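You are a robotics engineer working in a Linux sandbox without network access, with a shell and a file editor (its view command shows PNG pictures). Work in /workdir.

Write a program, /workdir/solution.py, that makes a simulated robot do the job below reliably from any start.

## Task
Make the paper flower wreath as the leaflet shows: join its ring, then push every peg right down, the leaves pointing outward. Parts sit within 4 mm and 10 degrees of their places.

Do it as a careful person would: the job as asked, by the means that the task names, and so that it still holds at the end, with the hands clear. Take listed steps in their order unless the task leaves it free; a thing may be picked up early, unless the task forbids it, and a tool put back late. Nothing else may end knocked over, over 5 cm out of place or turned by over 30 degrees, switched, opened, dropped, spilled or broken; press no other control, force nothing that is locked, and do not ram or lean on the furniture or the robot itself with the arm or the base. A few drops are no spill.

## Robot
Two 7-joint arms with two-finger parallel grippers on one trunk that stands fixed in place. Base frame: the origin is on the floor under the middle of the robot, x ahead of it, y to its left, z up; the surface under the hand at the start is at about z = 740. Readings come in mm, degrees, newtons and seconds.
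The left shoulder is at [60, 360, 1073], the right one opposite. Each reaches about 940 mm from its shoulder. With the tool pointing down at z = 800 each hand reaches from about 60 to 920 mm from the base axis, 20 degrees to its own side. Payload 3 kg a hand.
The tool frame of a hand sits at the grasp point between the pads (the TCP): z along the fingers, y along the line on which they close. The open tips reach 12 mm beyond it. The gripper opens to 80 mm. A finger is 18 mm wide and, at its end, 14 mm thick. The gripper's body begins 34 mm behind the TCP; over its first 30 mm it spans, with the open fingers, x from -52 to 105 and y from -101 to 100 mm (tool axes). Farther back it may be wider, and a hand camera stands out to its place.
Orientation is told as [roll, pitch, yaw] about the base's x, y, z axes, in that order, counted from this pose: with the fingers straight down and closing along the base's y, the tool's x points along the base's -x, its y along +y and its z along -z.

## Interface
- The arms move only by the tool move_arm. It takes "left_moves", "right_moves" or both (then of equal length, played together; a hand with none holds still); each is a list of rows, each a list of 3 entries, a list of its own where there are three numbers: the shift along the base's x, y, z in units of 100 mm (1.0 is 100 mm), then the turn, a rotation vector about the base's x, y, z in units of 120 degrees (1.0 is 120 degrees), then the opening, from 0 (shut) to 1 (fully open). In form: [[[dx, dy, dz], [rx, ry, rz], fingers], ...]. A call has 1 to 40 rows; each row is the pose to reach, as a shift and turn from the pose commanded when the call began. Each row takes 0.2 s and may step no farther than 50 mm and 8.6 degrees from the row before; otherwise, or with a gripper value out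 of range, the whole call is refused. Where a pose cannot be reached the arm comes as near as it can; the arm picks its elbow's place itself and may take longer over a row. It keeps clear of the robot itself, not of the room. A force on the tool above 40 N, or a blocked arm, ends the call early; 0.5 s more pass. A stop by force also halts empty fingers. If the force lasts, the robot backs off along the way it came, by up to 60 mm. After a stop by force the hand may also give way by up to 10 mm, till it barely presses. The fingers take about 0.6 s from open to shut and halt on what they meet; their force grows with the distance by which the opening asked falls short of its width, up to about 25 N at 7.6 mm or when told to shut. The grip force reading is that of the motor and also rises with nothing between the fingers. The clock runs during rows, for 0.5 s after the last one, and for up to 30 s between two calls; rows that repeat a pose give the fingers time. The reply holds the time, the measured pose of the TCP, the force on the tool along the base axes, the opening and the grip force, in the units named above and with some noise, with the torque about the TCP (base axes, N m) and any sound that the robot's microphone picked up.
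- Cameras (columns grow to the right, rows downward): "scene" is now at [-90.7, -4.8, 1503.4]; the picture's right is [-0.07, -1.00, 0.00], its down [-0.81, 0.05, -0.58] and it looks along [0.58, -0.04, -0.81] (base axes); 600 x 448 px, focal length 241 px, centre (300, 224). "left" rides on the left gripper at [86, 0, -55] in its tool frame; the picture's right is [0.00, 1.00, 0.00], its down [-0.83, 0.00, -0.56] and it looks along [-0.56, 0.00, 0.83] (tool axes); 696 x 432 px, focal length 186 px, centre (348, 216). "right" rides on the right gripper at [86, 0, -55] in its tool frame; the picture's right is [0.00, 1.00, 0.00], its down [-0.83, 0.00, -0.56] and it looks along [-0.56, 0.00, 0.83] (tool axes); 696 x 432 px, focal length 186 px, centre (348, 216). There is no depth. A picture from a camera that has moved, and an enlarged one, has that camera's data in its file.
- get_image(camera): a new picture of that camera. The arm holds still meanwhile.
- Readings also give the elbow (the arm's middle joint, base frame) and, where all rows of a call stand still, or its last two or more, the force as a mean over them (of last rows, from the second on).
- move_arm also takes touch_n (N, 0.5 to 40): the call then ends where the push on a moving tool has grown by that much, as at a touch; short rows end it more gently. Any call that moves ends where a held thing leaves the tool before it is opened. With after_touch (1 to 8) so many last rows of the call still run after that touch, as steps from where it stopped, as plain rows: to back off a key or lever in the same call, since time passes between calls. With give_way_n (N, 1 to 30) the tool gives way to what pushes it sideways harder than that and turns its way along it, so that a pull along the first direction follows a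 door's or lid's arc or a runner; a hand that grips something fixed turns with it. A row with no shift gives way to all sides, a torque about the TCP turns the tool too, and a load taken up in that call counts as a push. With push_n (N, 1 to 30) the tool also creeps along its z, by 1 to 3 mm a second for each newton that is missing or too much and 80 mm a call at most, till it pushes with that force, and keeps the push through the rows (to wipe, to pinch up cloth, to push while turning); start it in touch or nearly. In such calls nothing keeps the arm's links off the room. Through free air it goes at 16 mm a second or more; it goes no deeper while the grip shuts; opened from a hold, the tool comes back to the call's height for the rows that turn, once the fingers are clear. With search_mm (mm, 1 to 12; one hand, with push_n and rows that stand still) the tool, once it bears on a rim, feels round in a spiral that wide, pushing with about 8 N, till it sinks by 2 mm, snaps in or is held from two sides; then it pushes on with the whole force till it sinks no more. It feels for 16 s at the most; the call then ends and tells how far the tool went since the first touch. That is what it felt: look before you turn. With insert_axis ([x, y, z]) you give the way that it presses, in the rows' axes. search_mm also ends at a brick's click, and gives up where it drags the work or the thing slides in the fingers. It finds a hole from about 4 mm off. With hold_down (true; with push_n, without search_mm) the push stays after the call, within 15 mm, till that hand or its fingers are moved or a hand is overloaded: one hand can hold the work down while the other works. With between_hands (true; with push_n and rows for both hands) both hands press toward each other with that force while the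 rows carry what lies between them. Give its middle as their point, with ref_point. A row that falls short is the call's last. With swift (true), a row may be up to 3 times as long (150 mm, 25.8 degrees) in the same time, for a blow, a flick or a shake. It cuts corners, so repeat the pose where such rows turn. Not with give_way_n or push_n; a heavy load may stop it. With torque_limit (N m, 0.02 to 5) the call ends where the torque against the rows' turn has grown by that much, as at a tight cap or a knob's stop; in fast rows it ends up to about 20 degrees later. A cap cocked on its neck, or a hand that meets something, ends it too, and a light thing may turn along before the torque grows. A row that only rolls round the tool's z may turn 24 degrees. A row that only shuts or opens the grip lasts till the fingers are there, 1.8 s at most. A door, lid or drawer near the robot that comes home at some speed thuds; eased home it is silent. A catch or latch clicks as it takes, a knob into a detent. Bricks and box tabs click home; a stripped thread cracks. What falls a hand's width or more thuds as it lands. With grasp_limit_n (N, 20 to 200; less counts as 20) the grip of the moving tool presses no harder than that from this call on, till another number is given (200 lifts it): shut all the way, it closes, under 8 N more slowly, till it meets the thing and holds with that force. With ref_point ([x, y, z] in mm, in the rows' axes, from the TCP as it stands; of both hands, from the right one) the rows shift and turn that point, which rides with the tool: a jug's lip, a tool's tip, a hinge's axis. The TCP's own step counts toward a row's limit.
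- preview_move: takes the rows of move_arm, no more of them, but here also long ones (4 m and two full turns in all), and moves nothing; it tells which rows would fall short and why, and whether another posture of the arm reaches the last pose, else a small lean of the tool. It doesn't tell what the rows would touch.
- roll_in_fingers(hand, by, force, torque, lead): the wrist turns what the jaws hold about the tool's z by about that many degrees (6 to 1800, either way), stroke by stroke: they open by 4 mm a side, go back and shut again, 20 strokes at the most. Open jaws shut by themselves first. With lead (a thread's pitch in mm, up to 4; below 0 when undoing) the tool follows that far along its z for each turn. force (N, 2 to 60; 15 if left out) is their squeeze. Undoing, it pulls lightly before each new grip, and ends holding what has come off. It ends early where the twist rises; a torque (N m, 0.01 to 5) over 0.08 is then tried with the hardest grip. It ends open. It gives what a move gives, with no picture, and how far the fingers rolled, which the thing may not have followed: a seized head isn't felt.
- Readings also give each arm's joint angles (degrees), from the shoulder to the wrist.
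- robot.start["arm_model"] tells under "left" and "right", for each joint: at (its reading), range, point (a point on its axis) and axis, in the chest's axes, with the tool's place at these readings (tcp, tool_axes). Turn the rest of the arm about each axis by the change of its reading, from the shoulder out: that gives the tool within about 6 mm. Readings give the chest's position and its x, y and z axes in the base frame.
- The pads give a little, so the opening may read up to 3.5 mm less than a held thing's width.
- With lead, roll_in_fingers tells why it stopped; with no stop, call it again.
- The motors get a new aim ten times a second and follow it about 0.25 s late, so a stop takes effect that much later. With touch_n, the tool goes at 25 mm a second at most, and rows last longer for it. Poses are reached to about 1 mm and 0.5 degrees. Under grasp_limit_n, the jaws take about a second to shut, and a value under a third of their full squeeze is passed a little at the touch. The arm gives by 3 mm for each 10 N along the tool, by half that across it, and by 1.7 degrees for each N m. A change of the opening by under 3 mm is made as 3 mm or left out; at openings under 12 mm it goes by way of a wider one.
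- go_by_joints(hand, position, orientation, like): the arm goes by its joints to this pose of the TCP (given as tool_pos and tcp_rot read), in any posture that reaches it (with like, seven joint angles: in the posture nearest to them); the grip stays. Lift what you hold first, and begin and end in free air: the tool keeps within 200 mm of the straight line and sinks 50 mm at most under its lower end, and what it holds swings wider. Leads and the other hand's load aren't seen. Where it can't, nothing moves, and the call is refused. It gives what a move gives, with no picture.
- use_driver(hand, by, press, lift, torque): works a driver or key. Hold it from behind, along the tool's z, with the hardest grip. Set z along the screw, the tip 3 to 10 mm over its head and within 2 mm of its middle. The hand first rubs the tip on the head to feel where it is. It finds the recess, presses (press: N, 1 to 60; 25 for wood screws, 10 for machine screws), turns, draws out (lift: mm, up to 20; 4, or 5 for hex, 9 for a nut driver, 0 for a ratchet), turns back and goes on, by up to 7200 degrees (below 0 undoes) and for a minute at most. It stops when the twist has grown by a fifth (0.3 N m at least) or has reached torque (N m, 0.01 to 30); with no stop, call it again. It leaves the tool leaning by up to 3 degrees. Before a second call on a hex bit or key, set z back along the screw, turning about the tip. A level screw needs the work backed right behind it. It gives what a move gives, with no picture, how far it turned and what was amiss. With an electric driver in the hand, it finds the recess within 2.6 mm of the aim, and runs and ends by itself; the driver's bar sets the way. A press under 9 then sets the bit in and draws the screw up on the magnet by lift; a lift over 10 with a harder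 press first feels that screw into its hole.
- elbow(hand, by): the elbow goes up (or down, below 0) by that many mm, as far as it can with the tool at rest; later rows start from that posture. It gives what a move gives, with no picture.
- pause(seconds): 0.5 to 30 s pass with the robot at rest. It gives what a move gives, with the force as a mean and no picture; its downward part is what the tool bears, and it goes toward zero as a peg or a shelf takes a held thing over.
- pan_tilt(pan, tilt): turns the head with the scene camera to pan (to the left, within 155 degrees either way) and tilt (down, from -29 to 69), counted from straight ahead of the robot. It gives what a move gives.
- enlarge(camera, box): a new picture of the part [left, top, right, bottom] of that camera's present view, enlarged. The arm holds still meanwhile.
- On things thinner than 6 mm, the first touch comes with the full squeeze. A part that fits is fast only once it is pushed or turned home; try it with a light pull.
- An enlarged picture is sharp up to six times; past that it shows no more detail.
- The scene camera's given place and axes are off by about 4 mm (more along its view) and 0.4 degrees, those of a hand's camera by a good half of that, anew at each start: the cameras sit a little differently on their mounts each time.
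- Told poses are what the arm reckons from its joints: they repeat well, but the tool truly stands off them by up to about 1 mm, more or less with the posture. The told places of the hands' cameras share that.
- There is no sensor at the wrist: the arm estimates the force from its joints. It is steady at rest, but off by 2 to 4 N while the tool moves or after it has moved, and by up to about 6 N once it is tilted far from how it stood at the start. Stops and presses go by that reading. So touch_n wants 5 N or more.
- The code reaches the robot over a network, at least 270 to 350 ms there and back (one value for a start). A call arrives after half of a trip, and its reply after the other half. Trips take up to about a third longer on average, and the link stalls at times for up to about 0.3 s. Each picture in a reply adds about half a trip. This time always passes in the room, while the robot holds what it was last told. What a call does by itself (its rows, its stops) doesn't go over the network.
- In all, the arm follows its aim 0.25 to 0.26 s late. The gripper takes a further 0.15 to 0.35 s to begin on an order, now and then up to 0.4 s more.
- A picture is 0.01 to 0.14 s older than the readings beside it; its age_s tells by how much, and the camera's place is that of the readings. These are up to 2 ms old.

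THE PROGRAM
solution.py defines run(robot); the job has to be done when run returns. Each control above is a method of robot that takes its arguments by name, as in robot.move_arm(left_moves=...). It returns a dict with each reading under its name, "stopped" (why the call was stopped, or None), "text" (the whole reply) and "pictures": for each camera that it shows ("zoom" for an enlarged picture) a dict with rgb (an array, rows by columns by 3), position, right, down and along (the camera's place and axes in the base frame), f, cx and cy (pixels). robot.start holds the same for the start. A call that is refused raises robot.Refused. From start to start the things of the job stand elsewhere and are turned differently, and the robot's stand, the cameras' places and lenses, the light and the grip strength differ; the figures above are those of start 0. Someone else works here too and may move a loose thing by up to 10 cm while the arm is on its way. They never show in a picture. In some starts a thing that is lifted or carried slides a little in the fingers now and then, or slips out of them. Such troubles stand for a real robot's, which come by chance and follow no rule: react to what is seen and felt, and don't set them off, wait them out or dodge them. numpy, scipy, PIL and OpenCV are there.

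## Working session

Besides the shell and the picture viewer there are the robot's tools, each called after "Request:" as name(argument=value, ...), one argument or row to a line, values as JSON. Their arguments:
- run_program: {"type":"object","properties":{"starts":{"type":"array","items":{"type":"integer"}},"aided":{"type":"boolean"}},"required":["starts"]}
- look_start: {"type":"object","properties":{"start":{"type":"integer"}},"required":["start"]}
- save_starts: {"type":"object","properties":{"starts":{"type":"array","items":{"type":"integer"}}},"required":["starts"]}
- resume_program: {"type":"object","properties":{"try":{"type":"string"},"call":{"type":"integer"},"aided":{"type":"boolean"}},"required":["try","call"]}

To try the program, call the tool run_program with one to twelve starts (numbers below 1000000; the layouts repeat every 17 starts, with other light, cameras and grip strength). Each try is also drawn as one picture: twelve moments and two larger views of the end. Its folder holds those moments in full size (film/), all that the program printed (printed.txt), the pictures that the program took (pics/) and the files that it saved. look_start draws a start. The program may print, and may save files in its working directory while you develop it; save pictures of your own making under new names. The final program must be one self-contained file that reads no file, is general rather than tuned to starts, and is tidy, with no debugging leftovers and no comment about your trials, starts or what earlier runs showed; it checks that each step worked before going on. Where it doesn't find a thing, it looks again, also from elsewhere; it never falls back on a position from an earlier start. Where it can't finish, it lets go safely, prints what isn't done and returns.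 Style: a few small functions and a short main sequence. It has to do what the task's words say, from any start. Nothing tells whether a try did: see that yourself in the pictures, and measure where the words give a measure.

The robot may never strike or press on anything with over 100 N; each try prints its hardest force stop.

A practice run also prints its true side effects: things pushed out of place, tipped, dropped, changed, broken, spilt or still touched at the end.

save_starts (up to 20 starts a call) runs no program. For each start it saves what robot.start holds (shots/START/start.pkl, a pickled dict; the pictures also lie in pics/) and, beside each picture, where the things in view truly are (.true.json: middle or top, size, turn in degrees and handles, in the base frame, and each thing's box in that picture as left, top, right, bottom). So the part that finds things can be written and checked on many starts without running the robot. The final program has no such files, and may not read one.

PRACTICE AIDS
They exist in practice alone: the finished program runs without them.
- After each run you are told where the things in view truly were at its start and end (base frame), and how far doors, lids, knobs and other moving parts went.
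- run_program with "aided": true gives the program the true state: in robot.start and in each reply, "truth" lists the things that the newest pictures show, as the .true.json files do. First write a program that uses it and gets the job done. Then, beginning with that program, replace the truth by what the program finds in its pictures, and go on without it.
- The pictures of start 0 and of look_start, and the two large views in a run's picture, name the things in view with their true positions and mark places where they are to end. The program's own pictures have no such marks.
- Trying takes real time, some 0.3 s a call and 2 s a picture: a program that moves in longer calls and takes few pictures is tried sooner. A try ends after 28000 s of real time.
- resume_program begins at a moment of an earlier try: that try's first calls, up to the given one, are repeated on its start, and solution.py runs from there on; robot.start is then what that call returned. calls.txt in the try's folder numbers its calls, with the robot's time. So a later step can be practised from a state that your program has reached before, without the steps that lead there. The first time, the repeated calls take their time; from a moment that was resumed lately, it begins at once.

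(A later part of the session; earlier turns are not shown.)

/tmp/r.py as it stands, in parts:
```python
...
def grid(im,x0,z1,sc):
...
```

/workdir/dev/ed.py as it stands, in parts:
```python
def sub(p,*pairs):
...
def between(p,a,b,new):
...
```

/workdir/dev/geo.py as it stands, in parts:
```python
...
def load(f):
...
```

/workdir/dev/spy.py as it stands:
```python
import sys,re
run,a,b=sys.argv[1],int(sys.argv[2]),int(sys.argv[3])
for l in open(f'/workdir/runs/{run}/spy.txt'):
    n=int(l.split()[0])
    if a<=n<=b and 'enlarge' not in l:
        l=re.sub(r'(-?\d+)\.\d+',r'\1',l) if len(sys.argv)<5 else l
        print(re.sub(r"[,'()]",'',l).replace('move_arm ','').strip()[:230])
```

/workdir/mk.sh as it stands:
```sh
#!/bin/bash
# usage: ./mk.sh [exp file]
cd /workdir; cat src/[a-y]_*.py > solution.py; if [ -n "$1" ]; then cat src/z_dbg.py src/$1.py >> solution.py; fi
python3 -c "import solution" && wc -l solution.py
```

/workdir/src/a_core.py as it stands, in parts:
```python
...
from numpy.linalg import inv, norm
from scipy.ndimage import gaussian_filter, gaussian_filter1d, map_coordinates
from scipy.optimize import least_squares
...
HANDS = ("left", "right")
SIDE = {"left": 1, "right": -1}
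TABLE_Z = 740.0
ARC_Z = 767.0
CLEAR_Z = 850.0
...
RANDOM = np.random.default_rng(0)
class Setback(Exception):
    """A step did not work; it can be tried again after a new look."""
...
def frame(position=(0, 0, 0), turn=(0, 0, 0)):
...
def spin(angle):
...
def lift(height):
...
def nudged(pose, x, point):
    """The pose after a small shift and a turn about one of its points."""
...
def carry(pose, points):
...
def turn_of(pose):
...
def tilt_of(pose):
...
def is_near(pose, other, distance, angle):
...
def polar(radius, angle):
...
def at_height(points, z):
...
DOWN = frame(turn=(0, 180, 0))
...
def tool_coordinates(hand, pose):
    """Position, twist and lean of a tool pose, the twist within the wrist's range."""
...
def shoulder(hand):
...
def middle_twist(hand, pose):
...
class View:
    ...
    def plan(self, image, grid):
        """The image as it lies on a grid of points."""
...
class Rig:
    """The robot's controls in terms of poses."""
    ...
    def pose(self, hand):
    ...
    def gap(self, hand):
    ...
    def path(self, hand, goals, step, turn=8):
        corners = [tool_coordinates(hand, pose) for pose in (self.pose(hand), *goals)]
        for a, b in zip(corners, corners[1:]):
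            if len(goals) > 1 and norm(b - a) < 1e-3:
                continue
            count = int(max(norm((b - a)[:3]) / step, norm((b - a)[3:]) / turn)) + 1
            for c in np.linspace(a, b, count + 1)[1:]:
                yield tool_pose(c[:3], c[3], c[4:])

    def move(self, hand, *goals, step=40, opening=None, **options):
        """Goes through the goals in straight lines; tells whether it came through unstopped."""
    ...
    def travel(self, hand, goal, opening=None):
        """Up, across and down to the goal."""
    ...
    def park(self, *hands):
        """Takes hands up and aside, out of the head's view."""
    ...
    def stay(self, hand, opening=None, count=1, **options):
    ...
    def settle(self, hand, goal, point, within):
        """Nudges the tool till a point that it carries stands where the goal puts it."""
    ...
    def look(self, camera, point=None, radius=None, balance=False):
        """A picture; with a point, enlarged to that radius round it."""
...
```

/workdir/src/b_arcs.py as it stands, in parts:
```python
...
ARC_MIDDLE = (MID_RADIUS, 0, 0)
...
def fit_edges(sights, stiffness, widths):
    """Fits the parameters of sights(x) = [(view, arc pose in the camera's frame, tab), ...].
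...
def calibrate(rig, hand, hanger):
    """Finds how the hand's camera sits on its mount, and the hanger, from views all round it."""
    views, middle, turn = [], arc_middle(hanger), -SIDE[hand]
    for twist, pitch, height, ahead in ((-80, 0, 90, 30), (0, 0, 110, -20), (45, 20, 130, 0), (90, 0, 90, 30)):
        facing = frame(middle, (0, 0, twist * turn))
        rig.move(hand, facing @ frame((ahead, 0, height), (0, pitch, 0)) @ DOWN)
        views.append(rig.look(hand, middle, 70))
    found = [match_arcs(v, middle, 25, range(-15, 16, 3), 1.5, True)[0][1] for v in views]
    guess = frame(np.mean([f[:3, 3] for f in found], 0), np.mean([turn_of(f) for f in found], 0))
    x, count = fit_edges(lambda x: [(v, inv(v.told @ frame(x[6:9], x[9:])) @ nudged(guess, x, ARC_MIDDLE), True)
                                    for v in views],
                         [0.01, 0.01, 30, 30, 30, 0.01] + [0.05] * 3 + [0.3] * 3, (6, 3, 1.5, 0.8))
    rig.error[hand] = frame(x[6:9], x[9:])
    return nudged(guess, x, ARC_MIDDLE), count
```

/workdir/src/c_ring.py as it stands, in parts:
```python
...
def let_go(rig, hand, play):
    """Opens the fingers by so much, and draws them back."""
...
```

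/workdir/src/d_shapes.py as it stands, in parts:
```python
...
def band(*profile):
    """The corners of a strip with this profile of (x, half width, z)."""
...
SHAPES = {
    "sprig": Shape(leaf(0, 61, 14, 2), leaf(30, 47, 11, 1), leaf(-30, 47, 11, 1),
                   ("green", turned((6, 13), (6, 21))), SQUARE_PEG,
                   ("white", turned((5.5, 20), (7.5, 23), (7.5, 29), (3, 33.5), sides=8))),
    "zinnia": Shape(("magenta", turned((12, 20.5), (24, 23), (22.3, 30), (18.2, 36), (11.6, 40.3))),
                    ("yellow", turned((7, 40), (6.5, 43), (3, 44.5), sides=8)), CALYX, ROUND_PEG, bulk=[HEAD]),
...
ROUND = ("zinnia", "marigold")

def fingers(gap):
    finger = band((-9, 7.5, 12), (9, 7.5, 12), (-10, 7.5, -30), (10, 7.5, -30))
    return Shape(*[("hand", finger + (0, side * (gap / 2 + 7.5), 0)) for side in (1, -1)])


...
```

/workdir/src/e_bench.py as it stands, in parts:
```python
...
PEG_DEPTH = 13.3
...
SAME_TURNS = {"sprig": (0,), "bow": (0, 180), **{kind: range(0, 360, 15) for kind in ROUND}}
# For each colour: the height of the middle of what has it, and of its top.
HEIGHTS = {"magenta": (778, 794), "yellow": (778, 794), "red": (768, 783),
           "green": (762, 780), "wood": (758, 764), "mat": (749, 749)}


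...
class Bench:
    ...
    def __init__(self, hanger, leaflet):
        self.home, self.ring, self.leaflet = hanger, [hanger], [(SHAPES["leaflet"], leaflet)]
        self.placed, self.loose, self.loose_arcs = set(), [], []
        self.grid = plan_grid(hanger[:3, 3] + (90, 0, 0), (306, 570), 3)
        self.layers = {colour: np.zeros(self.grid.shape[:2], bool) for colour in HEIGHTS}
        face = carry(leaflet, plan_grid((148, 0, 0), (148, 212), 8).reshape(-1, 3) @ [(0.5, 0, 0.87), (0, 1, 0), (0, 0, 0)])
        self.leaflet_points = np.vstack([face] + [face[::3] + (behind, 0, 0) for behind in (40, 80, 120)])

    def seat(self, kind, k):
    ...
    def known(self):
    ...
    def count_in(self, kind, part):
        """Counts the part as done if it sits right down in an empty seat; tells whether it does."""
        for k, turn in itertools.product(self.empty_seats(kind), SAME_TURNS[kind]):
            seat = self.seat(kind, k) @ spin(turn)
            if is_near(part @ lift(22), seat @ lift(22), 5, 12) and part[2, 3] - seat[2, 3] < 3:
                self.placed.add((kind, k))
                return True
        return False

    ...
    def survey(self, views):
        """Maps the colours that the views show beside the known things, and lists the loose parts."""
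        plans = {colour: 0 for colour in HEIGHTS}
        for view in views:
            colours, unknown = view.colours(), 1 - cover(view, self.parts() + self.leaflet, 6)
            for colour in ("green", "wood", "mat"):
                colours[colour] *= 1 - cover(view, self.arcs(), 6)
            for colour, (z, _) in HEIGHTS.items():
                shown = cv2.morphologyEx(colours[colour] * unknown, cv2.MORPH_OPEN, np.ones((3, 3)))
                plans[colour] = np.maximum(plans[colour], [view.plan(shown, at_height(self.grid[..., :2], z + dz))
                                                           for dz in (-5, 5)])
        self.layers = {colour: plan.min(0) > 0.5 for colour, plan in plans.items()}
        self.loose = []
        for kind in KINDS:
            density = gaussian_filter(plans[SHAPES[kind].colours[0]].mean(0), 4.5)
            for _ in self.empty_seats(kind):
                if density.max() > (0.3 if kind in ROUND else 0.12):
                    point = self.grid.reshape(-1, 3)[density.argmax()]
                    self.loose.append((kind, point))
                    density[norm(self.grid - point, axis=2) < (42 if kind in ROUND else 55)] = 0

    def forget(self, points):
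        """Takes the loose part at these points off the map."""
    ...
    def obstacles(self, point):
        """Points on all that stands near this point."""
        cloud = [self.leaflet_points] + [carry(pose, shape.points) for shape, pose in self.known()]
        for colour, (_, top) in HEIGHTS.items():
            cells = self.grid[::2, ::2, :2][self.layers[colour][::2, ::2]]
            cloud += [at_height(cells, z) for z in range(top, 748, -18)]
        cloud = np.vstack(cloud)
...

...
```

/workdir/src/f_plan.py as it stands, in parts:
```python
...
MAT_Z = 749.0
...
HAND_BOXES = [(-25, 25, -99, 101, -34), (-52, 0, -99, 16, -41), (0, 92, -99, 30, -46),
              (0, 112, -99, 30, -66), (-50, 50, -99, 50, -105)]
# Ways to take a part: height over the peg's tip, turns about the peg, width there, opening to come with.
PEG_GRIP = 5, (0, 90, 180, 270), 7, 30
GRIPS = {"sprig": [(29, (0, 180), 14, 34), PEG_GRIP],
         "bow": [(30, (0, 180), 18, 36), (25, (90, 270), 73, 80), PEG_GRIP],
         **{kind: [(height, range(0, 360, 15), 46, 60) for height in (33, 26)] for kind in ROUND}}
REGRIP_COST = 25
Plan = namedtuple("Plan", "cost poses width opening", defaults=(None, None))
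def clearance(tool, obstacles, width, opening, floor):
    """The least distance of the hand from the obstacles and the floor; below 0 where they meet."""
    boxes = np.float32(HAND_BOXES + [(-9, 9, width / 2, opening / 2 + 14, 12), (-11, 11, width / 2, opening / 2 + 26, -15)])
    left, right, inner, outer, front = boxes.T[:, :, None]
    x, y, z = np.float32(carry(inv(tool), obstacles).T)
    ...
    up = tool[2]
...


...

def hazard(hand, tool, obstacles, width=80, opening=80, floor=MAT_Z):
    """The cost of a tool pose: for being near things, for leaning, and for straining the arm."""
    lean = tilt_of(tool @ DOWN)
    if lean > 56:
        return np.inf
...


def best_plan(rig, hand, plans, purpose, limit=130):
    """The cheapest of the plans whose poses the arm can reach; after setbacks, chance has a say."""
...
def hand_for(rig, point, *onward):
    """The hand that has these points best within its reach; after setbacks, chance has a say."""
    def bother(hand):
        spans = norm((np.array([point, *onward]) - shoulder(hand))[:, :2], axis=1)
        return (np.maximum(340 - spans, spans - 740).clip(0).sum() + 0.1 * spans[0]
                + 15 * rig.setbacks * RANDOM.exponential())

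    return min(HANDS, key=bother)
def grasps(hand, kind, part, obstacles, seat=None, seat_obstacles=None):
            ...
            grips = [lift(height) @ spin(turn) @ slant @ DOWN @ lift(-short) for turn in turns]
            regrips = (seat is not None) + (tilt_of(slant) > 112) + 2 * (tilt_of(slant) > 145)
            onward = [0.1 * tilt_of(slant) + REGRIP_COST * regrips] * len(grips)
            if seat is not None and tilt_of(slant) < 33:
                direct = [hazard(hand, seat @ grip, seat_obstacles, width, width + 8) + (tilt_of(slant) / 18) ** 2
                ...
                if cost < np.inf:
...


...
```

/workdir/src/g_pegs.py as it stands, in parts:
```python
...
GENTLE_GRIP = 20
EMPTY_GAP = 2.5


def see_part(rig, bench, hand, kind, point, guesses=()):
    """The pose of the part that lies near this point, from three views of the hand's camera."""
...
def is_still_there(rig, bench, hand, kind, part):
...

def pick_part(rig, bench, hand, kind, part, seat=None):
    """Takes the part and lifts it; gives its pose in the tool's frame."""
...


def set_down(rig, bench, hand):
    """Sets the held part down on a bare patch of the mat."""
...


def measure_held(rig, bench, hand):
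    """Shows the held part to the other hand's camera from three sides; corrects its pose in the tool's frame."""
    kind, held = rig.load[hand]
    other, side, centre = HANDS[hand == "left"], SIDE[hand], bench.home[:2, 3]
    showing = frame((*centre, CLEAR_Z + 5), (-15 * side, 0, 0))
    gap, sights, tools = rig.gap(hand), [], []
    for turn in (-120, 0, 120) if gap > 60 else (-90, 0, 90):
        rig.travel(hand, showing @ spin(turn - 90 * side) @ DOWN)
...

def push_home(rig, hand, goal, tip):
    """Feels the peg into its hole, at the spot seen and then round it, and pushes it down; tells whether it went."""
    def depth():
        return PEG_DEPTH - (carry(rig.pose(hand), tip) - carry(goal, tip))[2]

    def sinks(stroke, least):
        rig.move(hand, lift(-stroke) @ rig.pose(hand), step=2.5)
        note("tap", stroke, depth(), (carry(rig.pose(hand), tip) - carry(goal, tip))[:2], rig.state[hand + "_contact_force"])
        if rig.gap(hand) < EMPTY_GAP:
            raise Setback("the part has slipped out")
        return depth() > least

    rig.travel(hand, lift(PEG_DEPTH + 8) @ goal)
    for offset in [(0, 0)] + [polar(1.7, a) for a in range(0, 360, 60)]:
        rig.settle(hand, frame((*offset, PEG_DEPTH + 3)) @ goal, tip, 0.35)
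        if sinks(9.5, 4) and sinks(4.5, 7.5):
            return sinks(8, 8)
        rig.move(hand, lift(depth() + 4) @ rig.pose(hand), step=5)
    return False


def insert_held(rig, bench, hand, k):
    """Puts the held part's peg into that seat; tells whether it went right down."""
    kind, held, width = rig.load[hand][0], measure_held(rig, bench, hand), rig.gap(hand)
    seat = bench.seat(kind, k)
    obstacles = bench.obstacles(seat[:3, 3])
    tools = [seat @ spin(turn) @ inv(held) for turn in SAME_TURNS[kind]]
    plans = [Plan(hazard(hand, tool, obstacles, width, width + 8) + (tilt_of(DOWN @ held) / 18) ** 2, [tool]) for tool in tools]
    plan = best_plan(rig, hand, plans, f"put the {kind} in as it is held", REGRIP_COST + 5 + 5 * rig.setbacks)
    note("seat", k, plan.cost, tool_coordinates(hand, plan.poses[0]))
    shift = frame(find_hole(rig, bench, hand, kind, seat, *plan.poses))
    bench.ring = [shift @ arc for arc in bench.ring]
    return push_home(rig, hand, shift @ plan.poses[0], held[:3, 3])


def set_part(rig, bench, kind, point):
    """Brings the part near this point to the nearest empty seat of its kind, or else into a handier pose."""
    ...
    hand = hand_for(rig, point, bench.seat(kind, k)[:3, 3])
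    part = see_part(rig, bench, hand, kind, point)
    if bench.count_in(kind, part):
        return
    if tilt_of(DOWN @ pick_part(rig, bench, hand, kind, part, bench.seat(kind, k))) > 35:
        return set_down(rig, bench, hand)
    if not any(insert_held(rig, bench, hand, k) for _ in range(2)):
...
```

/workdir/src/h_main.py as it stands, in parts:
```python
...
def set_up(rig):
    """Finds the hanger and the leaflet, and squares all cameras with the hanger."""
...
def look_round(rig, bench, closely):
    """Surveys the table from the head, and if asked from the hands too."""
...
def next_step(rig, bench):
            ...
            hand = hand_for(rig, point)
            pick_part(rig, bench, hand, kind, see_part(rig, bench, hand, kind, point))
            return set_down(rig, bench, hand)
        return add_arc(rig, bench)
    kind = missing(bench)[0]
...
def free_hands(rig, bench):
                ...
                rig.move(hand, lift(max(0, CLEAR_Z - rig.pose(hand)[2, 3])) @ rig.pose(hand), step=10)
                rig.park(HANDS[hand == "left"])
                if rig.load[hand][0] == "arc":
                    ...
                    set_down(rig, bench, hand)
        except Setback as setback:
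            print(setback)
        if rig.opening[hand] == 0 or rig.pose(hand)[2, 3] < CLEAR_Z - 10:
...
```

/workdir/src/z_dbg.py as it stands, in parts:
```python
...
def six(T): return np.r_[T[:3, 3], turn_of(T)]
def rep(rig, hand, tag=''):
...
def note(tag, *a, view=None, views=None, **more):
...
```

```bash
cd /workdir; cat dev/ed.py
cat > /tmp/e1.py <<'E'
exec(open('dev/ed.py').read())
sub('a_core.py',
("""            count = int(max(norm((b - a)[:3]) / step, norm((b - a)[3:]) / turn)) + 1""",
 """            count = int(max(norm((b - a)[:3]) / step, (abs(b - a)[3] + norm((b - a)[4:])) / turn)) + 1"""),
("""SIDE = {"left": 1, "right": -1}
""","""SIDE = {"left": 1, "right": -1}
OTHER = {"left": "right", "right": "left"}
"""))
sub('b_arcs.py',
("""    guess = frame(np.mean([f[:3, 3] for f in found], 0), np.mean([turn_of(f) for f in found], 0))
    x, count = fit_edges(lambda x: [(v, inv(v.told @ frame(x[6:9], x[9:])) @ nudged(guess, x, ARC_MIDDLE), True)
                                    for v in views],
                         [0.01, 0.01, 30, 30, 30, 0.01] + [0.05] * 3 + [0.3] * 3, (6, 3, 1.5, 0.8))
    rig.error[hand] = frame(x[6:9], x[9:])
    return nudged(guess, x, ARC_MIDDLE), count
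""","""    guess = frame(np.mean([f[:3, 3] for f in found], 0), np.mean([turn_of(f) for f in found], 0))

    def moved(x):
        return nudged(guess, (*x[:2], 0, 0, 0, x[2]), ARC_MIDDLE)

    x, count = fit_edges(lambda x: [(v, inv(v.told @ frame(x[3:6], x[6:])) @ moved(x), True) for v in views],
                         [0.01] * 3 + [0.05] * 3 + [0.3] * 3, (6, 3, 1.5, 0.8))
    rig.error[hand] = frame(x[3:6], x[6:])
    return moved(x), count
"""))
sub('e_bench.py',
("""# For each colour: the height of the middle of what has it, and of its top.
HEIGHTS = {"magenta": (778, 794), "yellow": (778, 794), "red": (768, 783),
           "green": (762, 780), "wood": (758, 764), "mat": (749, 749)}
""","""# For each colour: two heights at which what has it is at its widest, and the height of its top.
HEIGHTS = {"magenta": (773, 783, 794), "yellow": (773, 783, 794), "red": (763, 773, 783),
           "green": (757, 767, 780), "wood": (762, 764, 764), "mat": (744, 754, 749)}
"""),
("""        self.placed, self.loose, self.loose_arcs = set(), [], []
""","""        self.placed, self.loose, self.loose_arcs, self.felt = set(), [], [], []
"""),
("""            if is_near(part @ lift(22), seat @ lift(22), 5, 12) and part[2, 3] - seat[2, 3] < 3:""",
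 """            if is_near(part @ lift(22), seat @ lift(22), 6, 12):"""),
("""            for colour, (z, _) in HEIGHTS.items():
""","""            for colour, (*levels, _) in HEIGHTS.items():
"""),
("""                plans[colour] = np.maximum(plans[colour], [view.plan(shown, at_height(self.grid[..., :2], z + dz))
                                                           for dz in (-5, 5)])
""","""                plans[colour] = np.maximum(plans[colour], [view.plan(shown, at_height(self.grid[..., :2], z))
                                                           for z in levels])
"""),
("""        cloud = [self.leaflet_points] + [carry(pose, shape.points) for shape, pose in self.known()]
        for colour, (_, top) in HEIGHTS.items():
            cells = self.grid[::2, ::2, :2][self.layers[colour][::2, ::2]]
""","""        cloud = [self.leaflet_points, *self.felt] + [carry(pose, shape.points) for shape, pose in self.known()]
        for colour, (*_, top) in HEIGHTS.items():
            cells = self.grid[::2, ::2, :2][binary_dilation(self.layers[colour], np.ones((3, 3)))[::2, ::2]]
"""))
sub('a_core.py',("from scipy.ndimage import gaussian_filter,","from scipy.ndimage import binary_dilation, gaussian_filter,"))
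sub('f_plan.py',
("""PEG_GRIP = 5, (0, 90, 180, 270), 7, 30
GRIPS = {"sprig": [(29, (0, 180), 14, 34), PEG_GRIP],
         "bow": [(30, (0, 180), 18, 36), (25, (90, 270), 73, 80), PEG_GRIP],
         **{kind: [(height, range(0, 360, 15), 46, 60) for height in (33, 26)] for kind in ROUND}}
""","""ANY_TURN = range(0, 360, 15)
PEG_GRIP = 1, (0, 90, 180, 270), 7, 28
GRIPS = {"sprig": [(29, (0, 180), 14, 28), PEG_GRIP],
         "bow": [(30, (0, 180), 18, 36), (25, (90, 270), 73, 80), PEG_GRIP],
         **{kind: [(33, ANY_TURN, 46, 60), (26, ANY_TURN, 46, 60), (1, ANY_TURN, 8, 28)] for kind in ROUND}}
"""),
("""    def bother(hand):
        spans = norm((np.array([point, *onward]) - shoulder(hand))[:, :2], axis=1)
        return (np.maximum(340 - spans, spans - 740).clip(0).sum() + 0.1 * spans[0]
                + 15 * rig.setbacks * RANDOM.exponential())
""","""    def bother(hand):
        own, other = (norm((np.array([point, *onward]) - shoulder(h))[:, :2], axis=1) for h in (hand, OTHER[hand]))
        return (np.maximum.reduce([0.5 * (340 - own), own - 740, 2 * (300 - other)]).clip(0).sum() + 0.1 * own[0]
                + 15 * rig.setbacks * RANDOM.exponential())
"""),
("""            regrips = (seat is not None) + (tilt_of(slant) > 112) + 2 * (tilt_of(slant) > 145)
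            onward = [0.1 * tilt_of(slant) + REGRIP_COST * regrips] * len(grips)
""","""            askew = 180 - tilt_of(slant) if height == PEG_GRIP[0] else tilt_of(slant)
            regrips = (seat is not None) + 3 * (askew > (45 if height == PEG_GRIP[0] else 110))
            onward = [0.2 * askew + REGRIP_COST * regrips] * len(grips)
"""))
E
python3 /tmp/e1.py; grep -n "def grasps" -A 26 src/f_plan.py
```

```text
def sub(p,*pairs):
    p='/workdir/src/'+p; s=open(p).read()
    for a,b in pairs:
        assert s.count(a)==1,(p,a,s.count(a))
        s=s.replace(a,b)
    open(p,'w').write(s)
def between(p,a,b,new):
    p='/workdir/src/'+p; s=open(p).read(); i=s.index(a); j=s.index(b,i) if b else len(s); open(p,'w').write(s[:i]+new+s[j:])
67:def grasps(hand, kind, part, obstacles, seat=None, seat_obstacles=None):
68-    """All ways to take a part, with an eye to its seat if one is given."""
69-    points = carry(part, SHAPES[kind].points)
70-    floor = np.clip(points[:, 2].min(), TABLE_Z, MAT_Z)
71-    for height, turns, width, opening in GRIPS[kind]:
72-        cloud = np.vstack([obstacles, points[norm(SHAPES[kind].points - (0, 0, height), axis=1) > width / 2 + 20]])
73-        rolls = (0,) if kind in ROUND else range(-30, 31, 10)
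74-        for pitch, roll, short in itertools.product(range(-180, 180, 10), rolls, (0, 4)):
75-            slant = frame(turn=(0, pitch, 0)) @ frame(turn=(roll, 0, 0))
76-            grips = [lift(height) @ spin(turn) @ slant @ DOWN @ lift(-short) for turn in turns]
77-            askew = 180 - tilt_of(slant) if height == PEG_GRIP[0] else tilt_of(slant)
78-            regrips = (seat is not None) + 3 * (askew > (45 if height == PEG_GRIP[0] else 110))
79-            onward = [0.2 * askew + REGRIP_COST * regrips] * len(grips)
80-            if seat is not None and tilt_of(slant) < 33:
81-                direct = [hazard(hand, seat @ grip, seat_obstacles, width, width + 8) + (tilt_of(slant) / 18) ** 2
82-                          for grip in grips]
83-                onward = np.minimum(onward, direct if kind == "sprig" else min(direct))
84-            for grip, cost in zip(grips, onward):
85-                cost += hazard(hand, part @ grip, cloud, width, opening, floor) + (roll / 9) ** 2 + short
86-                cost += (GRIPS[kind][0][0] - height) / 2
87-                if cost < np.inf:
88-                    yield Plan(cost, (part @ grip @ lift(-40), part @ grip), width, opening)
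89-
90-
91-def set_downs(hand, kind, held, spot, obstacles, width):
92-    """All ways to set a held part down at the spot, as upright as can be."""
93-    askew = DOWN @ held
```

```bash
cd /workdir; cat > /tmp/e2.py <<'E'
exec(open('dev/ed.py').read())
between('f_plan.py',"# Ways to take a part:","REGRIP_COST = 25",
'''# A way to take a part: height over the peg's tip, turns about the peg, width there, and opening to come with.
Grip = namedtuple("Grip", "height turns width opening")
ANY_TURN = range(0, 360, 15)
PEG_GRIP = Grip(1, (0, 90, 180, 270), 7, 28)
GRIPS = {"sprig": [Grip(29, (0, 180), 14, 28), Grip(31, (90, 270), 15, 30), PEG_GRIP],
         "bow": [Grip(30, (0, 180), 18, 36), Grip(25, (90, 270), 73, 80), PEG_GRIP],
         **{kind: [Grip(33, ANY_TURN, 46, 60), Grip(26, ANY_TURN, 46, 60), Grip(1, ANY_TURN, 8, 28)] for kind in ROUND}}
''')
between('f_plan.py',"def grasps(","def set_downs",
'''def grasps(hand, kind, part, obstacles, seat=None, seat_obstacles=None):
    """All ways to take a part, from its head's side or else by its peg, with an eye to its seat if one is given."""
    points = carry(part, SHAPES[kind].points)
    floor = np.clip(points[:, 2].min(), TABLE_Z, MAT_Z)
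    for rank, (height, turns, width, opening) in enumerate(GRIPS[kind]):
        cloud = np.vstack([obstacles, points[norm(SHAPES[kind].points - (0, 0, height), axis=1) > width / 2 + 20]])
        pitches = range(140, 221, 10) if height == PEG_GRIP.height else range(-110, 111, 10)
        rolls = (0,) if kind in ROUND else range(-30, 31, 10)
        for pitch, roll, short in itertools.product(pitches, rolls, (0, 4)):
            slant = frame(turn=(0, pitch, 0)) @ frame(turn=(roll, 0, 0))
            grips = [lift(height) @ spin(turn) @ slant @ DOWN @ lift(-short) for turn in turns]
            askew = 180 - tilt_of(slant) if height == PEG_GRIP.height else tilt_of(slant)
            onward = [0.15 * askew + REGRIP_COST * (seat is not None)] * len(grips)
            if seat is not None and tilt_of(slant) < 33:
                direct = [hazard(hand, seat @ grip, seat_obstacles, width, width + 8) + (askew / 18) ** 2
                          for grip in grips]
                onward = np.minimum(onward, direct if kind == "sprig" else min(direct))
            for grip, cost in zip(grips, onward):
                cost += hazard(hand, part @ grip, cloud, width, opening, floor) + (roll / 9) ** 2 + short + 4 * rank
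                if cost < np.inf:
                    yield Plan(cost, (part @ grip @ lift(-40), part @ grip), width, opening)


def meetings(hand, meeting, grips, obstacles):
    """All ways for a hand to come to a part in the air, in one of these grips."""
    for grip in grips:
        tool = meeting @ grip
        twist = tool_coordinates(hand, tool)[3] - middle_twist(hand, tool)
        yield Plan(hazard(hand, tool, obstacles, steepest=100) + abs(twist) / 30, (tool @ lift(-50), tool))


''')
sub('f_plan.py',
("def hazard(hand, tool, obstacles, width=80, opening=80, floor=MAT_Z):","def hazard(hand, tool, obstacles, width=80, opening=80, floor=MAT_Z, steepest=56):"),
("    if lean > 56:","    if lean > steepest:"))
between('g_pegs.py',"def pick_part(","def set_down(",
'''def close_on(rig, hand, kind, part, width):
    """Shuts the fingers on a part that is so wide."""
    rig.stay(hand, 0, grasp_limit_n=GENTLE_GRIP)
    note("gap", rig.gap(hand), rig.state[hand + "_gripper_force"], rig.state[hand + "_contact_force"])
    if not -4.5 < rig.gap(hand) - width < 6:
        let_go(rig, hand, 14)
        raise Setback(f"the fingers missed the {kind}")
    rig.load[hand] = kind, inv(rig.pose(hand)) @ part


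def hand_over(rig, bench, giver):
    """Passes a part that is held by its peg to the other hand, which takes it by the head."""
    (kind, held), taker = rig.load[giver], OTHER[giver]
    height, turns, width, opening = GRIPS[kind][0]
    meeting = frame((bench.home[0, 3] - 30, bench.home[1, 3], MEETING_Z), (90 * SIDE[giver], 0, 0))
    obstacles = bench.obstacles(meeting[:3, 3])
    plans = meetings(giver, meeting, [spin(turn) @ inv(held) for turn in ANY_TURN], obstacles)
    rig.travel(giver, best_plan(rig, giver, plans, f"hold out the {kind}").poses[1])
    part = rig.pose(giver) @ held
    plans = meetings(taker, part, [lift(height) @ spin(turn) @ DOWN for turn in turns], obstacles)
    before, tool = best_plan(rig, taker, plans, f"take over the {kind}").poses
    note("meet", tool_coordinates(giver, rig.pose(giver)), tool_coordinates(taker, tool))
    rig.travel(taker, before, opening + 6)
    rig.move(taker, tool, step=6, touch_n=12)
    note("met", six(inv(tool) @ rig.pose(taker)), view=rig.look(taker), kind=kind, part=part)
    close_on(rig, taker, kind, part, width)
    let_go(rig, giver, 20)
    rig.park(giver)
    return taker


def pick_part(rig, bench, hand, kind, part, seat=None):
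    """Takes the part and lifts it; gives the hand that then holds it by the head."""
    bench.forget(carry(part, SHAPES[kind].points))
    onward = () if seat is None else (seat, bench.obstacles(seat[:3, 3]))
    plan = best_plan(rig, hand, grasps(hand, kind, part, bench.obstacles(part[:3, 3]), *onward), f"take the {kind}")
    before, tool = plan.poses
    note("grasp", plan.cost, tool_coordinates(hand, tool), six(inv(part) @ tool @ DOWN), plan.width)
    rig.travel(hand, before, plan.opening)
    if not is_still_there(rig, bench, hand, kind, part):
        raise Setback(f"the {kind} has moved")
    if not rig.move(hand, tool, step=6, touch_n=9) and not is_near(rig.pose(hand), tool, 6, 5):
        bench.felt.append(carry(rig.pose(hand), [(0, side * (plan.opening / 2 + 7), 12) for side in (1, -1)]))
        raise Setback(f"the fingers met something beside the {kind}")
    close_on(rig, hand, kind, part, plan.width)
    bench.felt = []
    if not rig.move(hand, lift(20) @ rig.pose(hand), step=7):
        raise Setback(f"the {kind} did not come up")
    return hand_over(rig, bench, hand) if tilt_of(DOWN @ rig.load[hand][1]) > 120 else hand


''')
sub('g_pegs.py',
("EMPTY_GAP = 2.5\n","EMPTY_GAP = 2.5\nMEETING_Z = 910.0\n"),
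("from three sides; corrects its pose","from five sides; corrects its pose"),
('other, side, centre = HANDS[hand == "left"], SIDE[hand]','other, side, centre = OTHER[hand], SIDE[hand]'),
("for turn in (-120, 0, 120) if gap > 60 else (-90, 0, 90):","for turn in (-130, -90, 0, 90, 130):"),
("    if tilt_of(DOWN @ pick_part(rig, bench, hand, kind, part, bench.seat(kind, k))) > 35:\n",
 "    hand = pick_part(rig, bench, hand, kind, part, bench.seat(kind, k))\n    if tilt_of(DOWN @ rig.load[hand][1]) > 35:\n"))
between('g_pegs.py',"def push_home(","def insert_held(",
'''def push_home(rig, hand, goal, tip):
    """Feels the peg into its hole, at the spot seen and then round it, and pushes it down; tells whether it went."""
    def depth():
        return PEG_DEPTH - (carry(rig.pose(hand), tip) - carry(goal, tip))[2]

    def rock(rise):
        here = rig.pose(hand)
        peg = frame(carry(here, tip))
        rig.move(hand, *[lift(rise * k / 4) @ peg @ spin(angle) @ inv(peg) @ here
                         for k, angle in enumerate((4, -4, 4, -4, 0))], step=4)

    def sinks():
        aim = depth()
        for stroke in (7.5, 4, 4, 6.5):
            rig.move(hand, lift(-stroke) @ rig.pose(hand), step=2.6)
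            aim += stroke
            note("tap", stroke, aim, depth(), (carry(rig.pose(hand), tip) - carry(goal, tip))[:2], rig.state[hand + "_contact_force"])
            if aim - depth() > 2.2 and depth() < PEG_DEPTH - 2:
                rock(0)
                note("rock", depth(), (carry(rig.pose(hand), tip) - carry(goal, tip))[:2], rig.state[hand + "_contact_force"])
            if rig.gap(hand) < EMPTY_GAP:
                raise Setback("the part has slipped out")
            if aim - depth() > 3.4 and depth() < PEG_DEPTH - 3.3:
                rock(aim + 4)
                return False
        return True

    rig.travel(hand, lift(PEG_DEPTH + 8) @ goal)
    for offset in [(0, 0)] + [polar(1.7, a) for a in (0, 180, 60, 240, 120, 300)]:
        rig.settle(hand, frame((*offset, PEG_DEPTH + 3)) @ goal, tip, 0.35)
        if sinks():
            return True
    return False


''')
sub('h_main.py',
("""            pick_part(rig, bench, hand, kind, see_part(rig, bench, hand, kind, point))
            return set_down(rig, bench, hand)
""","""            part = see_part(rig, bench, hand, kind, point)
            return set_down(rig, bench, pick_part(rig, bench, hand, kind, part))
"""),
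('rig.park(HANDS[hand == "left"])','rig.park(OTHER[hand])'),
("        except Setback as setback:\n            print(setback)","        except (Setback, rig.robot.Refused) as setback:\n            print(setback)"),
("        except Setback as setback:\n            print(f\"Trying","        except (Setback, rig.robot.Refused) as setback:\n            print(f\"Trying"))
E
python3 /tmp/e2.py; cat > src/exp4.py <<'E'
def _run(robot):
    rig = Rig(robot); bench = set_up(rig); look_round(rig, bench, False)
    for kind, point in bench.loose:
        if kind != "zinnia": continue
        hand = hand_for(rig, point)
        part = see_part(rig, bench, hand, kind, point)
        if tilt_of(part) < 100:
            rig.park(hand); continue
        hand = pick_part(rig, bench, hand, kind, part)
        rep(rig, hand)
        measure_held(rig, bench, hand)
        set_down(rig, bench, hand)
        break
    look_round(rig, bench, False)
E
./mk.sh exp4; grep -E "survey|part .* zinnia" runs/021_start3/log.txt | cut -c1-260 | sed -n '1p;18,40p'
```

```text
1381 solution.py
3 c28 survey 3 spr[664. 229.] spr[ 652. -317.] spr[ 628. -191.] spr[679. 343.] zin[385. 139.] zin[361. 469.] zin[523. 307.] zin[448. 385.] mar[529. 232.] mar[451. 310.] mar[352. 319.] mar[415.  28.] bow[382. 229.]
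140 c613 part left zinnia 1693.44 [453.4  389.83 749.59   0.     0.     0.  ] 0.0
151 c657 part left zinnia 1585.96 [589.32  -5.32 754.06   0.     0.     0.  ] 0.0
153 c662 survey 0 zin[361. 469.] mar[529. 232.] mar[367. 166.] mar[352. 319.] mar[451. 310.] bow[382. 229.]
154 c670 part left zinnia 1160.46 [377.99 488.07 783.96 178.79  -3.11  -1.08] 178.63
159 c689 survey 0 zin[ 442. -161.] mar[529. 232.] mar[367. 166.] mar[451. 310.] mar[352. 319.] bow[382. 229.]
160 c696 part right zinnia 1288.57 [ 465.75 -158.2   789.79    3.23 -148.75   14.64] 147.55
165 c717 survey 0 zin[ 535. -230.] mar[529. 232.] mar[367. 166.] mar[451. 310.] mar[352. 319.] bow[382. 229.]
166 c725 part right zinnia 1527.79 [ 550.9  -235.73  792.54    1.6  -179.57    0.17] 179.56
```

Request:
run_program(
  starts=[3],
)

```text
start 3: the program ran to its end; ended at 167 s after 96 calls; force stops 0; side effects: none; picture: runs/022_start3/film.png
truly, at the start (base frame, mm): wreath arc middle [375.0, -270.0, 758.0], turned -90.0 degrees; wreath arc middle [450.0, -270.0, 758.0], turned -90.0 degrees; wreath arc middle [525.0, -270.0, 758.0], turned -90.0 degrees; leaf sprig middle [693.0, 346.0, 749.0], turned 84.0 degrees; leaf sprig middle [672.0, 232.0, 753.0], turned 114.0 degrees; leaf sprig middle [619.0, -188.0, 764.0], turned -11.0 degrees; leaf sprig middle [654.0, -316.0, 761.0], turned 167.0 degrees; paper zinnia middle [377.0, 487.0, 762.0], turned -141.0 degrees; paper marigold middle [355.0, 322.0, 771.0], turned -54.0 degrees; paper zinnia middle [453.0, 390.0, 772.0], turned -90.0 degrees; paper marigold middle [417.0, 28.0, 771.0], turned -132.0 degrees; paper zinnia middle [392.0, 142.0, 771.0], turned 128.0 degrees; paper marigold middle [453.0, 312.0, 772.0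], turned -90.0 degrees; paper zinnia middle [531.0, 312.0, 772.0], turned -90.0 degrees; paper marigold middle [531.0, 234.0, 772.0], turned -90.0 degrees; ribbon bow middle [375.0, 234.0, 768.0], turned -67.0 degrees
truly, at the end (base frame, mm): wreath arc middle [375.0, -270.0, 758.0], turned -90.0 degrees; wreath arc middle [450.0, -270.0, 758.0], turned -90.0 degrees; wreath arc middle [525.0, -270.0, 758.0], turned -90.0 degrees; leaf sprig middle [693.0, 346.0, 749.0], turned 84.0 degrees; leaf sprig middle [672.0, 232.0, 753.0], turned 114.0 degrees; leaf sprig middle [619.0, -188.0, 764.0], turned -11.0 degrees; leaf sprig middle [654.0, -316.0, 761.0], turned 167.0 degrees; paper zinnia middle [409.0, -136.0, 771.0], turned -71.0 degrees; paper marigold middle [355.0, 322.0, 771.0], turned -54.0 degrees; paper zinnia middle [453.0, 390.0, 772.0], turned -90.0 degrees; paper marigold middle [417.0, 28.0, 771.0], turned -132.0 degrees; paper zinnia middle [392.0, 142.0, 771.0], turned 128.0 degrees; paper marigold middle [453.0, 312.0, 772.0], turned -90.0 degrees; paper zinnia middle [531.0, 312.0, 772.0], turned -90.0 degrees; paper marigold middle [531.0, 234.0, 772.0], turned -90.0 degrees; ribbon bow middle [375.0, 234.0, 768.0], turned -68.0 degrees
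 t 120.4 [474.8   -7.2  909.9   59.79  90.05  -0.02] F [3.4, -2.6, 0.0] gap 42.8
```

```bash
cd /workdir; cut -c1-250 runs/022_start3/log.txt | tail -22; python3 dev/spy.py 022_start3 48 84 | cut -c1-200
```

```text
1 c14 cal left 718 [505.36  24.24 767.     0.     0.     0.37] [ 2.3   2.3   3.15 -0.3  -0.14 -0.58]
2 c24 cal right 732 [504.8   25.29 767.     0.     0.     0.07] [ 0.08 -0.52 -2.29 -0.21  0.07 -0.18]
3 c28 survey 3 spr[664. 229.] spr[ 652. -317.] spr[ 628. -191.] spr[679. 343.] zin[385. 139.] zin[448. 385.] zin[361. 469.] zin[523. 307.] mar[529. 232.] mar[451. 310.] mar[352. 319.] mar[415.  28.] bow[382. 229.]
4 c35 part left zinnia 1689.68 [392.45 141.65 747.38   0.     0.     0.  ] 0.0
5 c44 part left zinnia 1683.56 [453.27 390.13 748.71   0.     0.     0.  ] 0.0
6 c53 part left zinnia 1142.45 [ 377.86  488.17  782.9   126.47 -126.73    1.18] 178.78
7 c54 grasp 9.52 [377.86 488.15 781.9   59.88  -1.21   0.15] [  0.     0.     1.   -46.59 173.87   0.  ] 8
8 c57 still 1468.02 [-0.19  0.28]
9 c59 gap 6.4 35.1 [-2.9, 0.4, 8.1]
10 c64 meet [475.3   27.5  910.7  -59.79 -90.05  -0.02] [474.82  -6.91 910.1   59.85  89.93  -0.1 ]
11 c67 met [-0.29 -0.5  -0.49  0.07 -0.18  0.12]
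12 c68 gap 43.2 17.6 [3.7, -2.2, 2.5]
13 c85 held zinnia 542.39 [ 2.48  0.89 -1.71  0.79 -1.35 -0.    1.14]
14 c86 set_down [ 408.8  -136.71  767.  ] [ 408.9  -134.94  784.05   90.      1.64    0.12] 0.0
15 c96 survey 3 spr[664. 229.] spr[ 628. -191.] spr[ 652. -317.] spr[679. 343.] zin[385. 139.] zin[448. 385.] zin[523. 307.] zin[ 400. -134.] mar[529. 232.] mar[451. 310.] mar[352. 319.] mar[415.  28.] bow[382. 229.]
48 77 l 12 [368 577 850] [-0 0 30] [0 -1 2] 80 0 [125 406 1390] [-34 0 -1 160 0 20 -5]
50 79 l 3 [360 469 850] [0 0 29] [-1 0 1] 80 0 [95 367 1398] [-26 -8 6 170 3 18 8]
52 81 l 3 [458 420 850] [0 0 29] [-2 0 0] 80 0 [157 378 1384] [-21 3 12 156 -2 22 23]
54 preview_move None l 4 None None None None None None [] every row is in reach
55 86 l 4 [378 489 849] [-0 0 60] [0 -1 0] 28 0 [113 378 1395] [-27 -5 6 166 4 19 34]
56 87 l 2 [377 488 821] [-0 1 59] [-1 -1 2] 28 0 [145 395 1386] [-27 2 6 165 4 14 34]
58 90 l 7 [377 489 781] [-0 1 59] [-0 -0 3] 28 0 [190 423 1366] [-30 12 6 164 -1 6 38]
59 92 l 1 [378 488 784] [-0 1 60] [-2 0 8] 6 35 [188 422 1367] [-29 11 6 164 -1 6 38]
60 94 l 3 [377 488 801] [-0 1 60] [-1 -0 -0] 6 36 [167 410 1377] [-31 7 8 165 1 9 37]
61 preview_move None l 9 None None None None None None [] every row is in reach
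62 99 l 20 [442 180 891] [-58 -17 -10] [-1 -1 -1] 7 20 [173 353 1379] [-5 6 12 151 82 60 -83]
63 102 l 9 [475 27 910] [-90 -59 0] [-2 -0 0] 7 20 [267 341 1325] [-3 26 21 136 102 76 -133]
64 preview_move None r 6 None None None None None None [] every row is in reach
65 107 r 19 [474 -56 910] [90 -60 -0] [4 -2 0] 66 0 [263 -351 1329] [-5 24 19 138 100 79 -134]
66 109 r 9 [475 -7 910] [90 -59 -0] [3 -0 2] 66 0 [268 -333 1321] [-1 26 22 135 105 75 -133]
67 get_image None
68 112 r 1 [474 -7 910] [90 -59 -0] [3 -2 2] 43 17 [268 -333 1321] [-1 26 22 135 105 75 -133]
69 114 l 1 [475 27 910] [-90 -59 0] [-2 -2 1] 26 0 [267 341 1325] [-3 26 21 136 102 76 -133]
70 115 l 4 [475 71 910] [-90 -59 -0] [-2 -1 0] 26 0 [260 357 1329] [-7 24 18 139 98 80 -133]
71 120 l 19 [689 360 1079] [0 0 0] [-2 -0 1] 26 0 [215 361 1360] [-1 14 1 99 -1 67 0]
72 125 r 20 [502 21 859] [19 11 -29] [1 -1 0] 42 19 [214 -241 1334] [35 22 6 127 42 22 34]
73 126 r 2 [505 25 856] [11 9 -38] [-0 -2 -0] 42 19 [208 -225 1331] [43 23 -3 124 30 25 54]
74 129 l 12 [504 214 904] [0 0 -90] [-1 0 1] 79 0 [154 332 1384] [5 3 13 143 -2 34 -71]
76 132 r 6 [504 25 854] [15 0 -0] [1 -0 -2] 42 19 [219 -237 1330] [36 23 5 125 24 24 19]
78 136 r 12 [504 25 854] [-0 -14 90] [0 -0 -0] 42 19 [245 -269 1326] [17 25 22 126 7 22 -60]
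80 140 r 12 [504 25 855] [-15 0 -180] [0 -1 -1] 42 20 [274 -311 1314] [-1 30 39 126 -15 23 -134]
82 142 r 6 [505 25 855] [-11 9 -140] [-0 -3 -0] 42 19 [289 -332 1304] [-8 33 45 125 -26 24 -166]
83 elbow 144 r 0 [504 25 854] [-11 9 -141] [-0 -2 -0] 42 19 [232 -253 1329] [26 24 14 126 16 23 -196] right hand out of reach approached as far as the arm can: row 1
```

View /workdir/runs/022_start3/film.png

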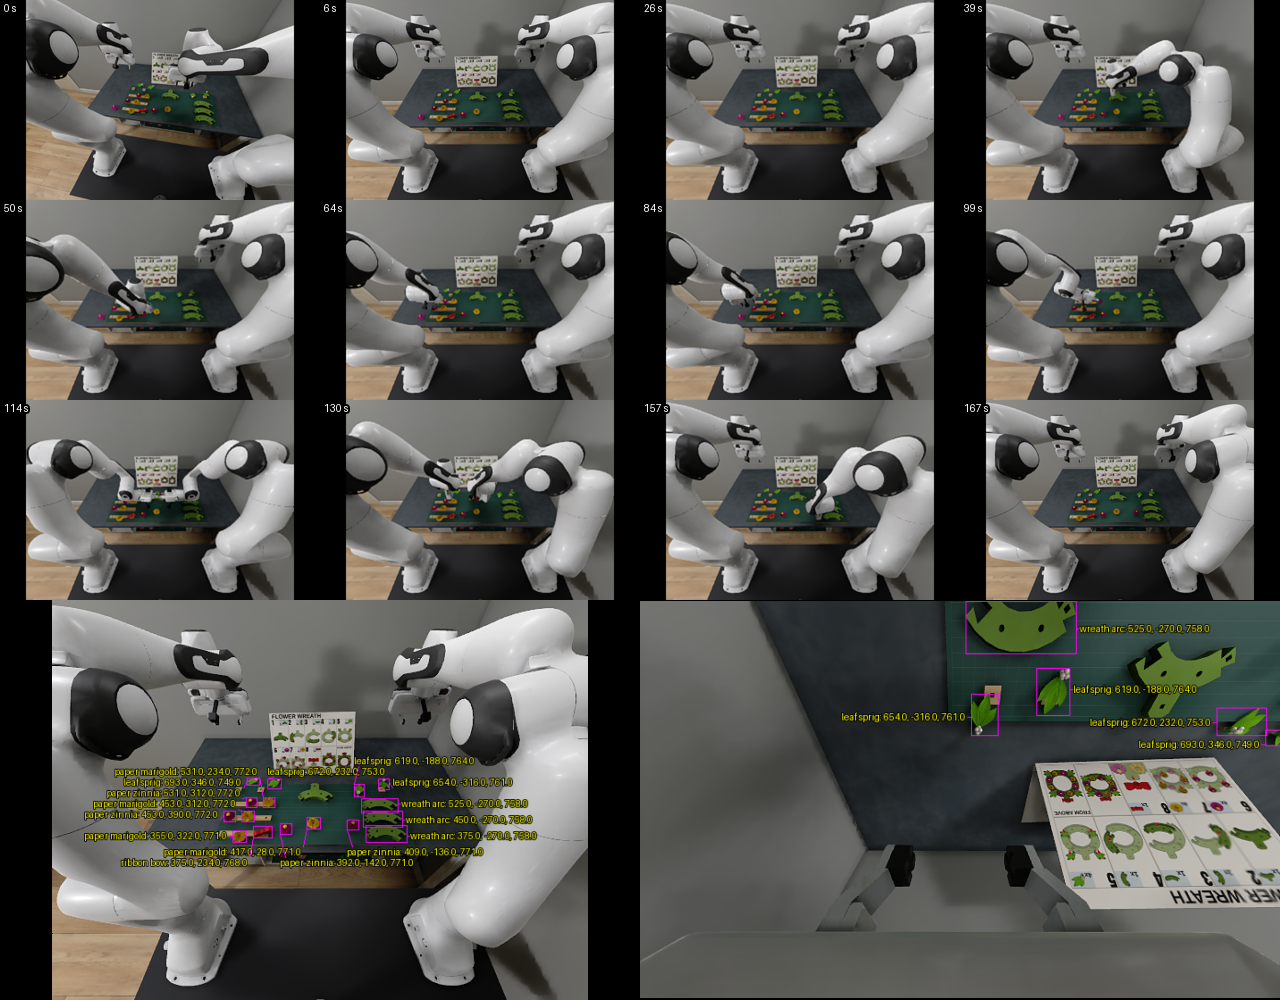

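```bash
cd /workdir; cat > /tmp/e3.py <<'E'
exec(open('dev/ed.py').read())
sub('d_shapes.py',
("""def fingers(gap):
    finger = band((-9, 7.5, 12), (9, 7.5, 12), (-10, 7.5, -30), (10, 7.5, -30))
""","""def tip_reach(gap):
    \"\"\"How far the fingertips reach beyond the tool's centre; they come forward as they close.\"\"\"
    return 16 - gap / 20


def fingers(gap):
    finger = band((-9, 7.5, tip_reach(gap)), (9, 7.5, tip_reach(gap)), (-10, 7.5, -30), (10, 7.5, -30))
"""))
sub('f_plan.py',
("""    boxes = np.float32(HAND_BOXES + [(-9, 9, width / 2, opening / 2 + 14, 12), (-11, 11, width / 2, opening / 2 + 26, -15)])
""","""    boxes = np.float32([*HAND_BOXES, (-9, 9, width / 2, opening / 2 + 14, tip_reach(opening)),
                        (-11, 11, width / 2, opening / 2 + 26, -15)])
"""),
("PEG_GRIP = Grip(1, ","PEG_GRIP = Grip(-3, "),
("Grip(31, (90, 270), 15, 30)","Grip(34, (90, 270), 15, 30)"),
("""         **{kind: [Grip(33, ANY_TURN, 46, 60), Grip(26, ANY_TURN, 46, 60), Grip(1, ANY_TURN, 8, 28)] for kind in ROUND}}
""","""         **{kind: [Grip(33, ANY_TURN, 46, 60), Grip(27, ANY_TURN, 46, 60), PEG_GRIP._replace(turns=ANY_TURN)]
            for kind in ROUND}}
"""))
sub('g_pegs.py',
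("    height, turns, width, opening = GRIPS[kind][0]\n","    _, turns, width, opening = GRIPS[kind][0]\n"),
("[lift(height) @ spin(turn) @ DOWN for turn in turns]","[lift(31) @ spin(turn) @ DOWN for turn in turns]"))
E
python3 /tmp/e3.py; ./mk.sh exp0; cat /tmp/t5.py | head -30; nproc
```

```text
1375 solution.py
exec(open('/workdir/dev/ld.py').read())
import time
# grasp choices for awkward poses on a bare mat
rig=None
def best(kind,part,hand='left',seat=None):
    t=time.time(); P=sorted(grasps(hand,kind,part,np.zeros((0,3)),seat,np.zeros((0,3))),key=lambda p:p.cost); p=P[0]; tool=p.poses[1]
    held=inv(tool)@part
    D=sorted(set_downs(hand,kind,held,np.array([500,200,749.]),np.zeros((0,3)),p.width),key=lambda p:p.cost)[0]
    print(kind,'tilt',round(tilt_of(part)),'cost',round(p.cost,1),'lean',round(tilt_of(tool@DOWN)),'slant',round(tilt_of(DOWN@held)),six(inv(part)@tool@DOWN)[:3],'w',p.width,'| down lean',round(tilt_of(D.poses[0]@DOWN)),'tilt',round(tilt_of(D.poses[0]@held)),round(D.cost,1),'t',round(time.time()-t,1))
def rest(kind,R):
    z=carry(R,SHAPES[kind].points)[:,2].min(); return frame((500,200,749-z))@R
seat=frame((500,50,753.7))
for t in (0,47,90,180): best('zinnia',rest('zinnia',frame(turn=(0,t,0))),seat=seat)
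for R in ((0,31,0),(62,0,0),(91,0,0),(180,0,0)): best('bow',rest('bow',frame(turn=R)),seat=seat)
for R in ((0,15,0),(0,46,0),(40,10,0),(80,0,0),(160,0,0),(0,-100,0)): best('sprig',rest('sprig',frame(turn=R)),seat=seat)
2
```

```bash
cd /workdir; python3 /tmp/t5.py
```

```text
zinnia tilt 0 cost 0.0 lean 0 slant 0 [ 0.  0. 33.] w 46 | down lean 0 tilt 0 0.0 t 0.3
zinnia tilt 47 cost 3.1 lean 37 slant 10 [-0.  0. 33.] w 46 | down lean 10 tilt 0 0.2 t 0.2
zinnia tilt 90 cost 35.5 lean 50 slant 40 [ 0.  0. 33.] w 46 | down lean 40 tilt 0 3.0 t 0.2
zinnia tilt 180 cost 33.4 lean 0 slant 180 [ 0.  0. -3.] w 7 | down lean 55 tilt 125 36.1 t 0.2
bow tilt 31 cost 1.5 lean 21 slant 10 [-0.  0. 30.] w 18 | down lean 10 tilt 0 0.2 t 0.2
bow tilt 62 cost 17.7 lean 42 slant 20 [ 0.    1.37 28.76] w 73 | down lean 20 tilt 0 0.7 t 0.2
bow tilt 91 cost 48.8 lean 1 slant 90 [ 0.  4. 25.] w 73 | down lean 34 tilt 56 17.8 t 0.2
bow tilt 180 cost 34.2 lean 0 slant 180 [ 0.  0. -3.] w 7 | down lean 55 tilt 125 36.1 t 0.2
sprig tilt 15 cost 0.9 lean 15 slant 0 [ 0.  0. 29.] w 14 | down lean 0 tilt 0 0.1 t 0.2
sprig tilt 46 cost 3.7 lean 36 slant 10 [ 0.  0. 29.] w 14 | down lean 10 tilt 0 0.3 t 0.2
sprig tilt 41 cost 4.6 lean 32 slant 10 [-0.  0. 29.] w 14 | down lean 10 tilt 0 0.5 t 0.2
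sprig tilt 80 cost 15.4 lean 50 slant 30 [ 0.  0. 34.] w 15 | down lean 30 tilt 0 1.5 t 0.2
sprig tilt 160 cost 36.0 lean 20 slant 180 [ 0.  0. -3.] w 7 | down lean 41 tilt 139 38.2 t 0.2
sprig tilt 100 cost 58.4 lean 50 slant 150 [ 2.    0.   -6.46] w 7 | down lean 34 tilt 116 31.9 t 0.2
```

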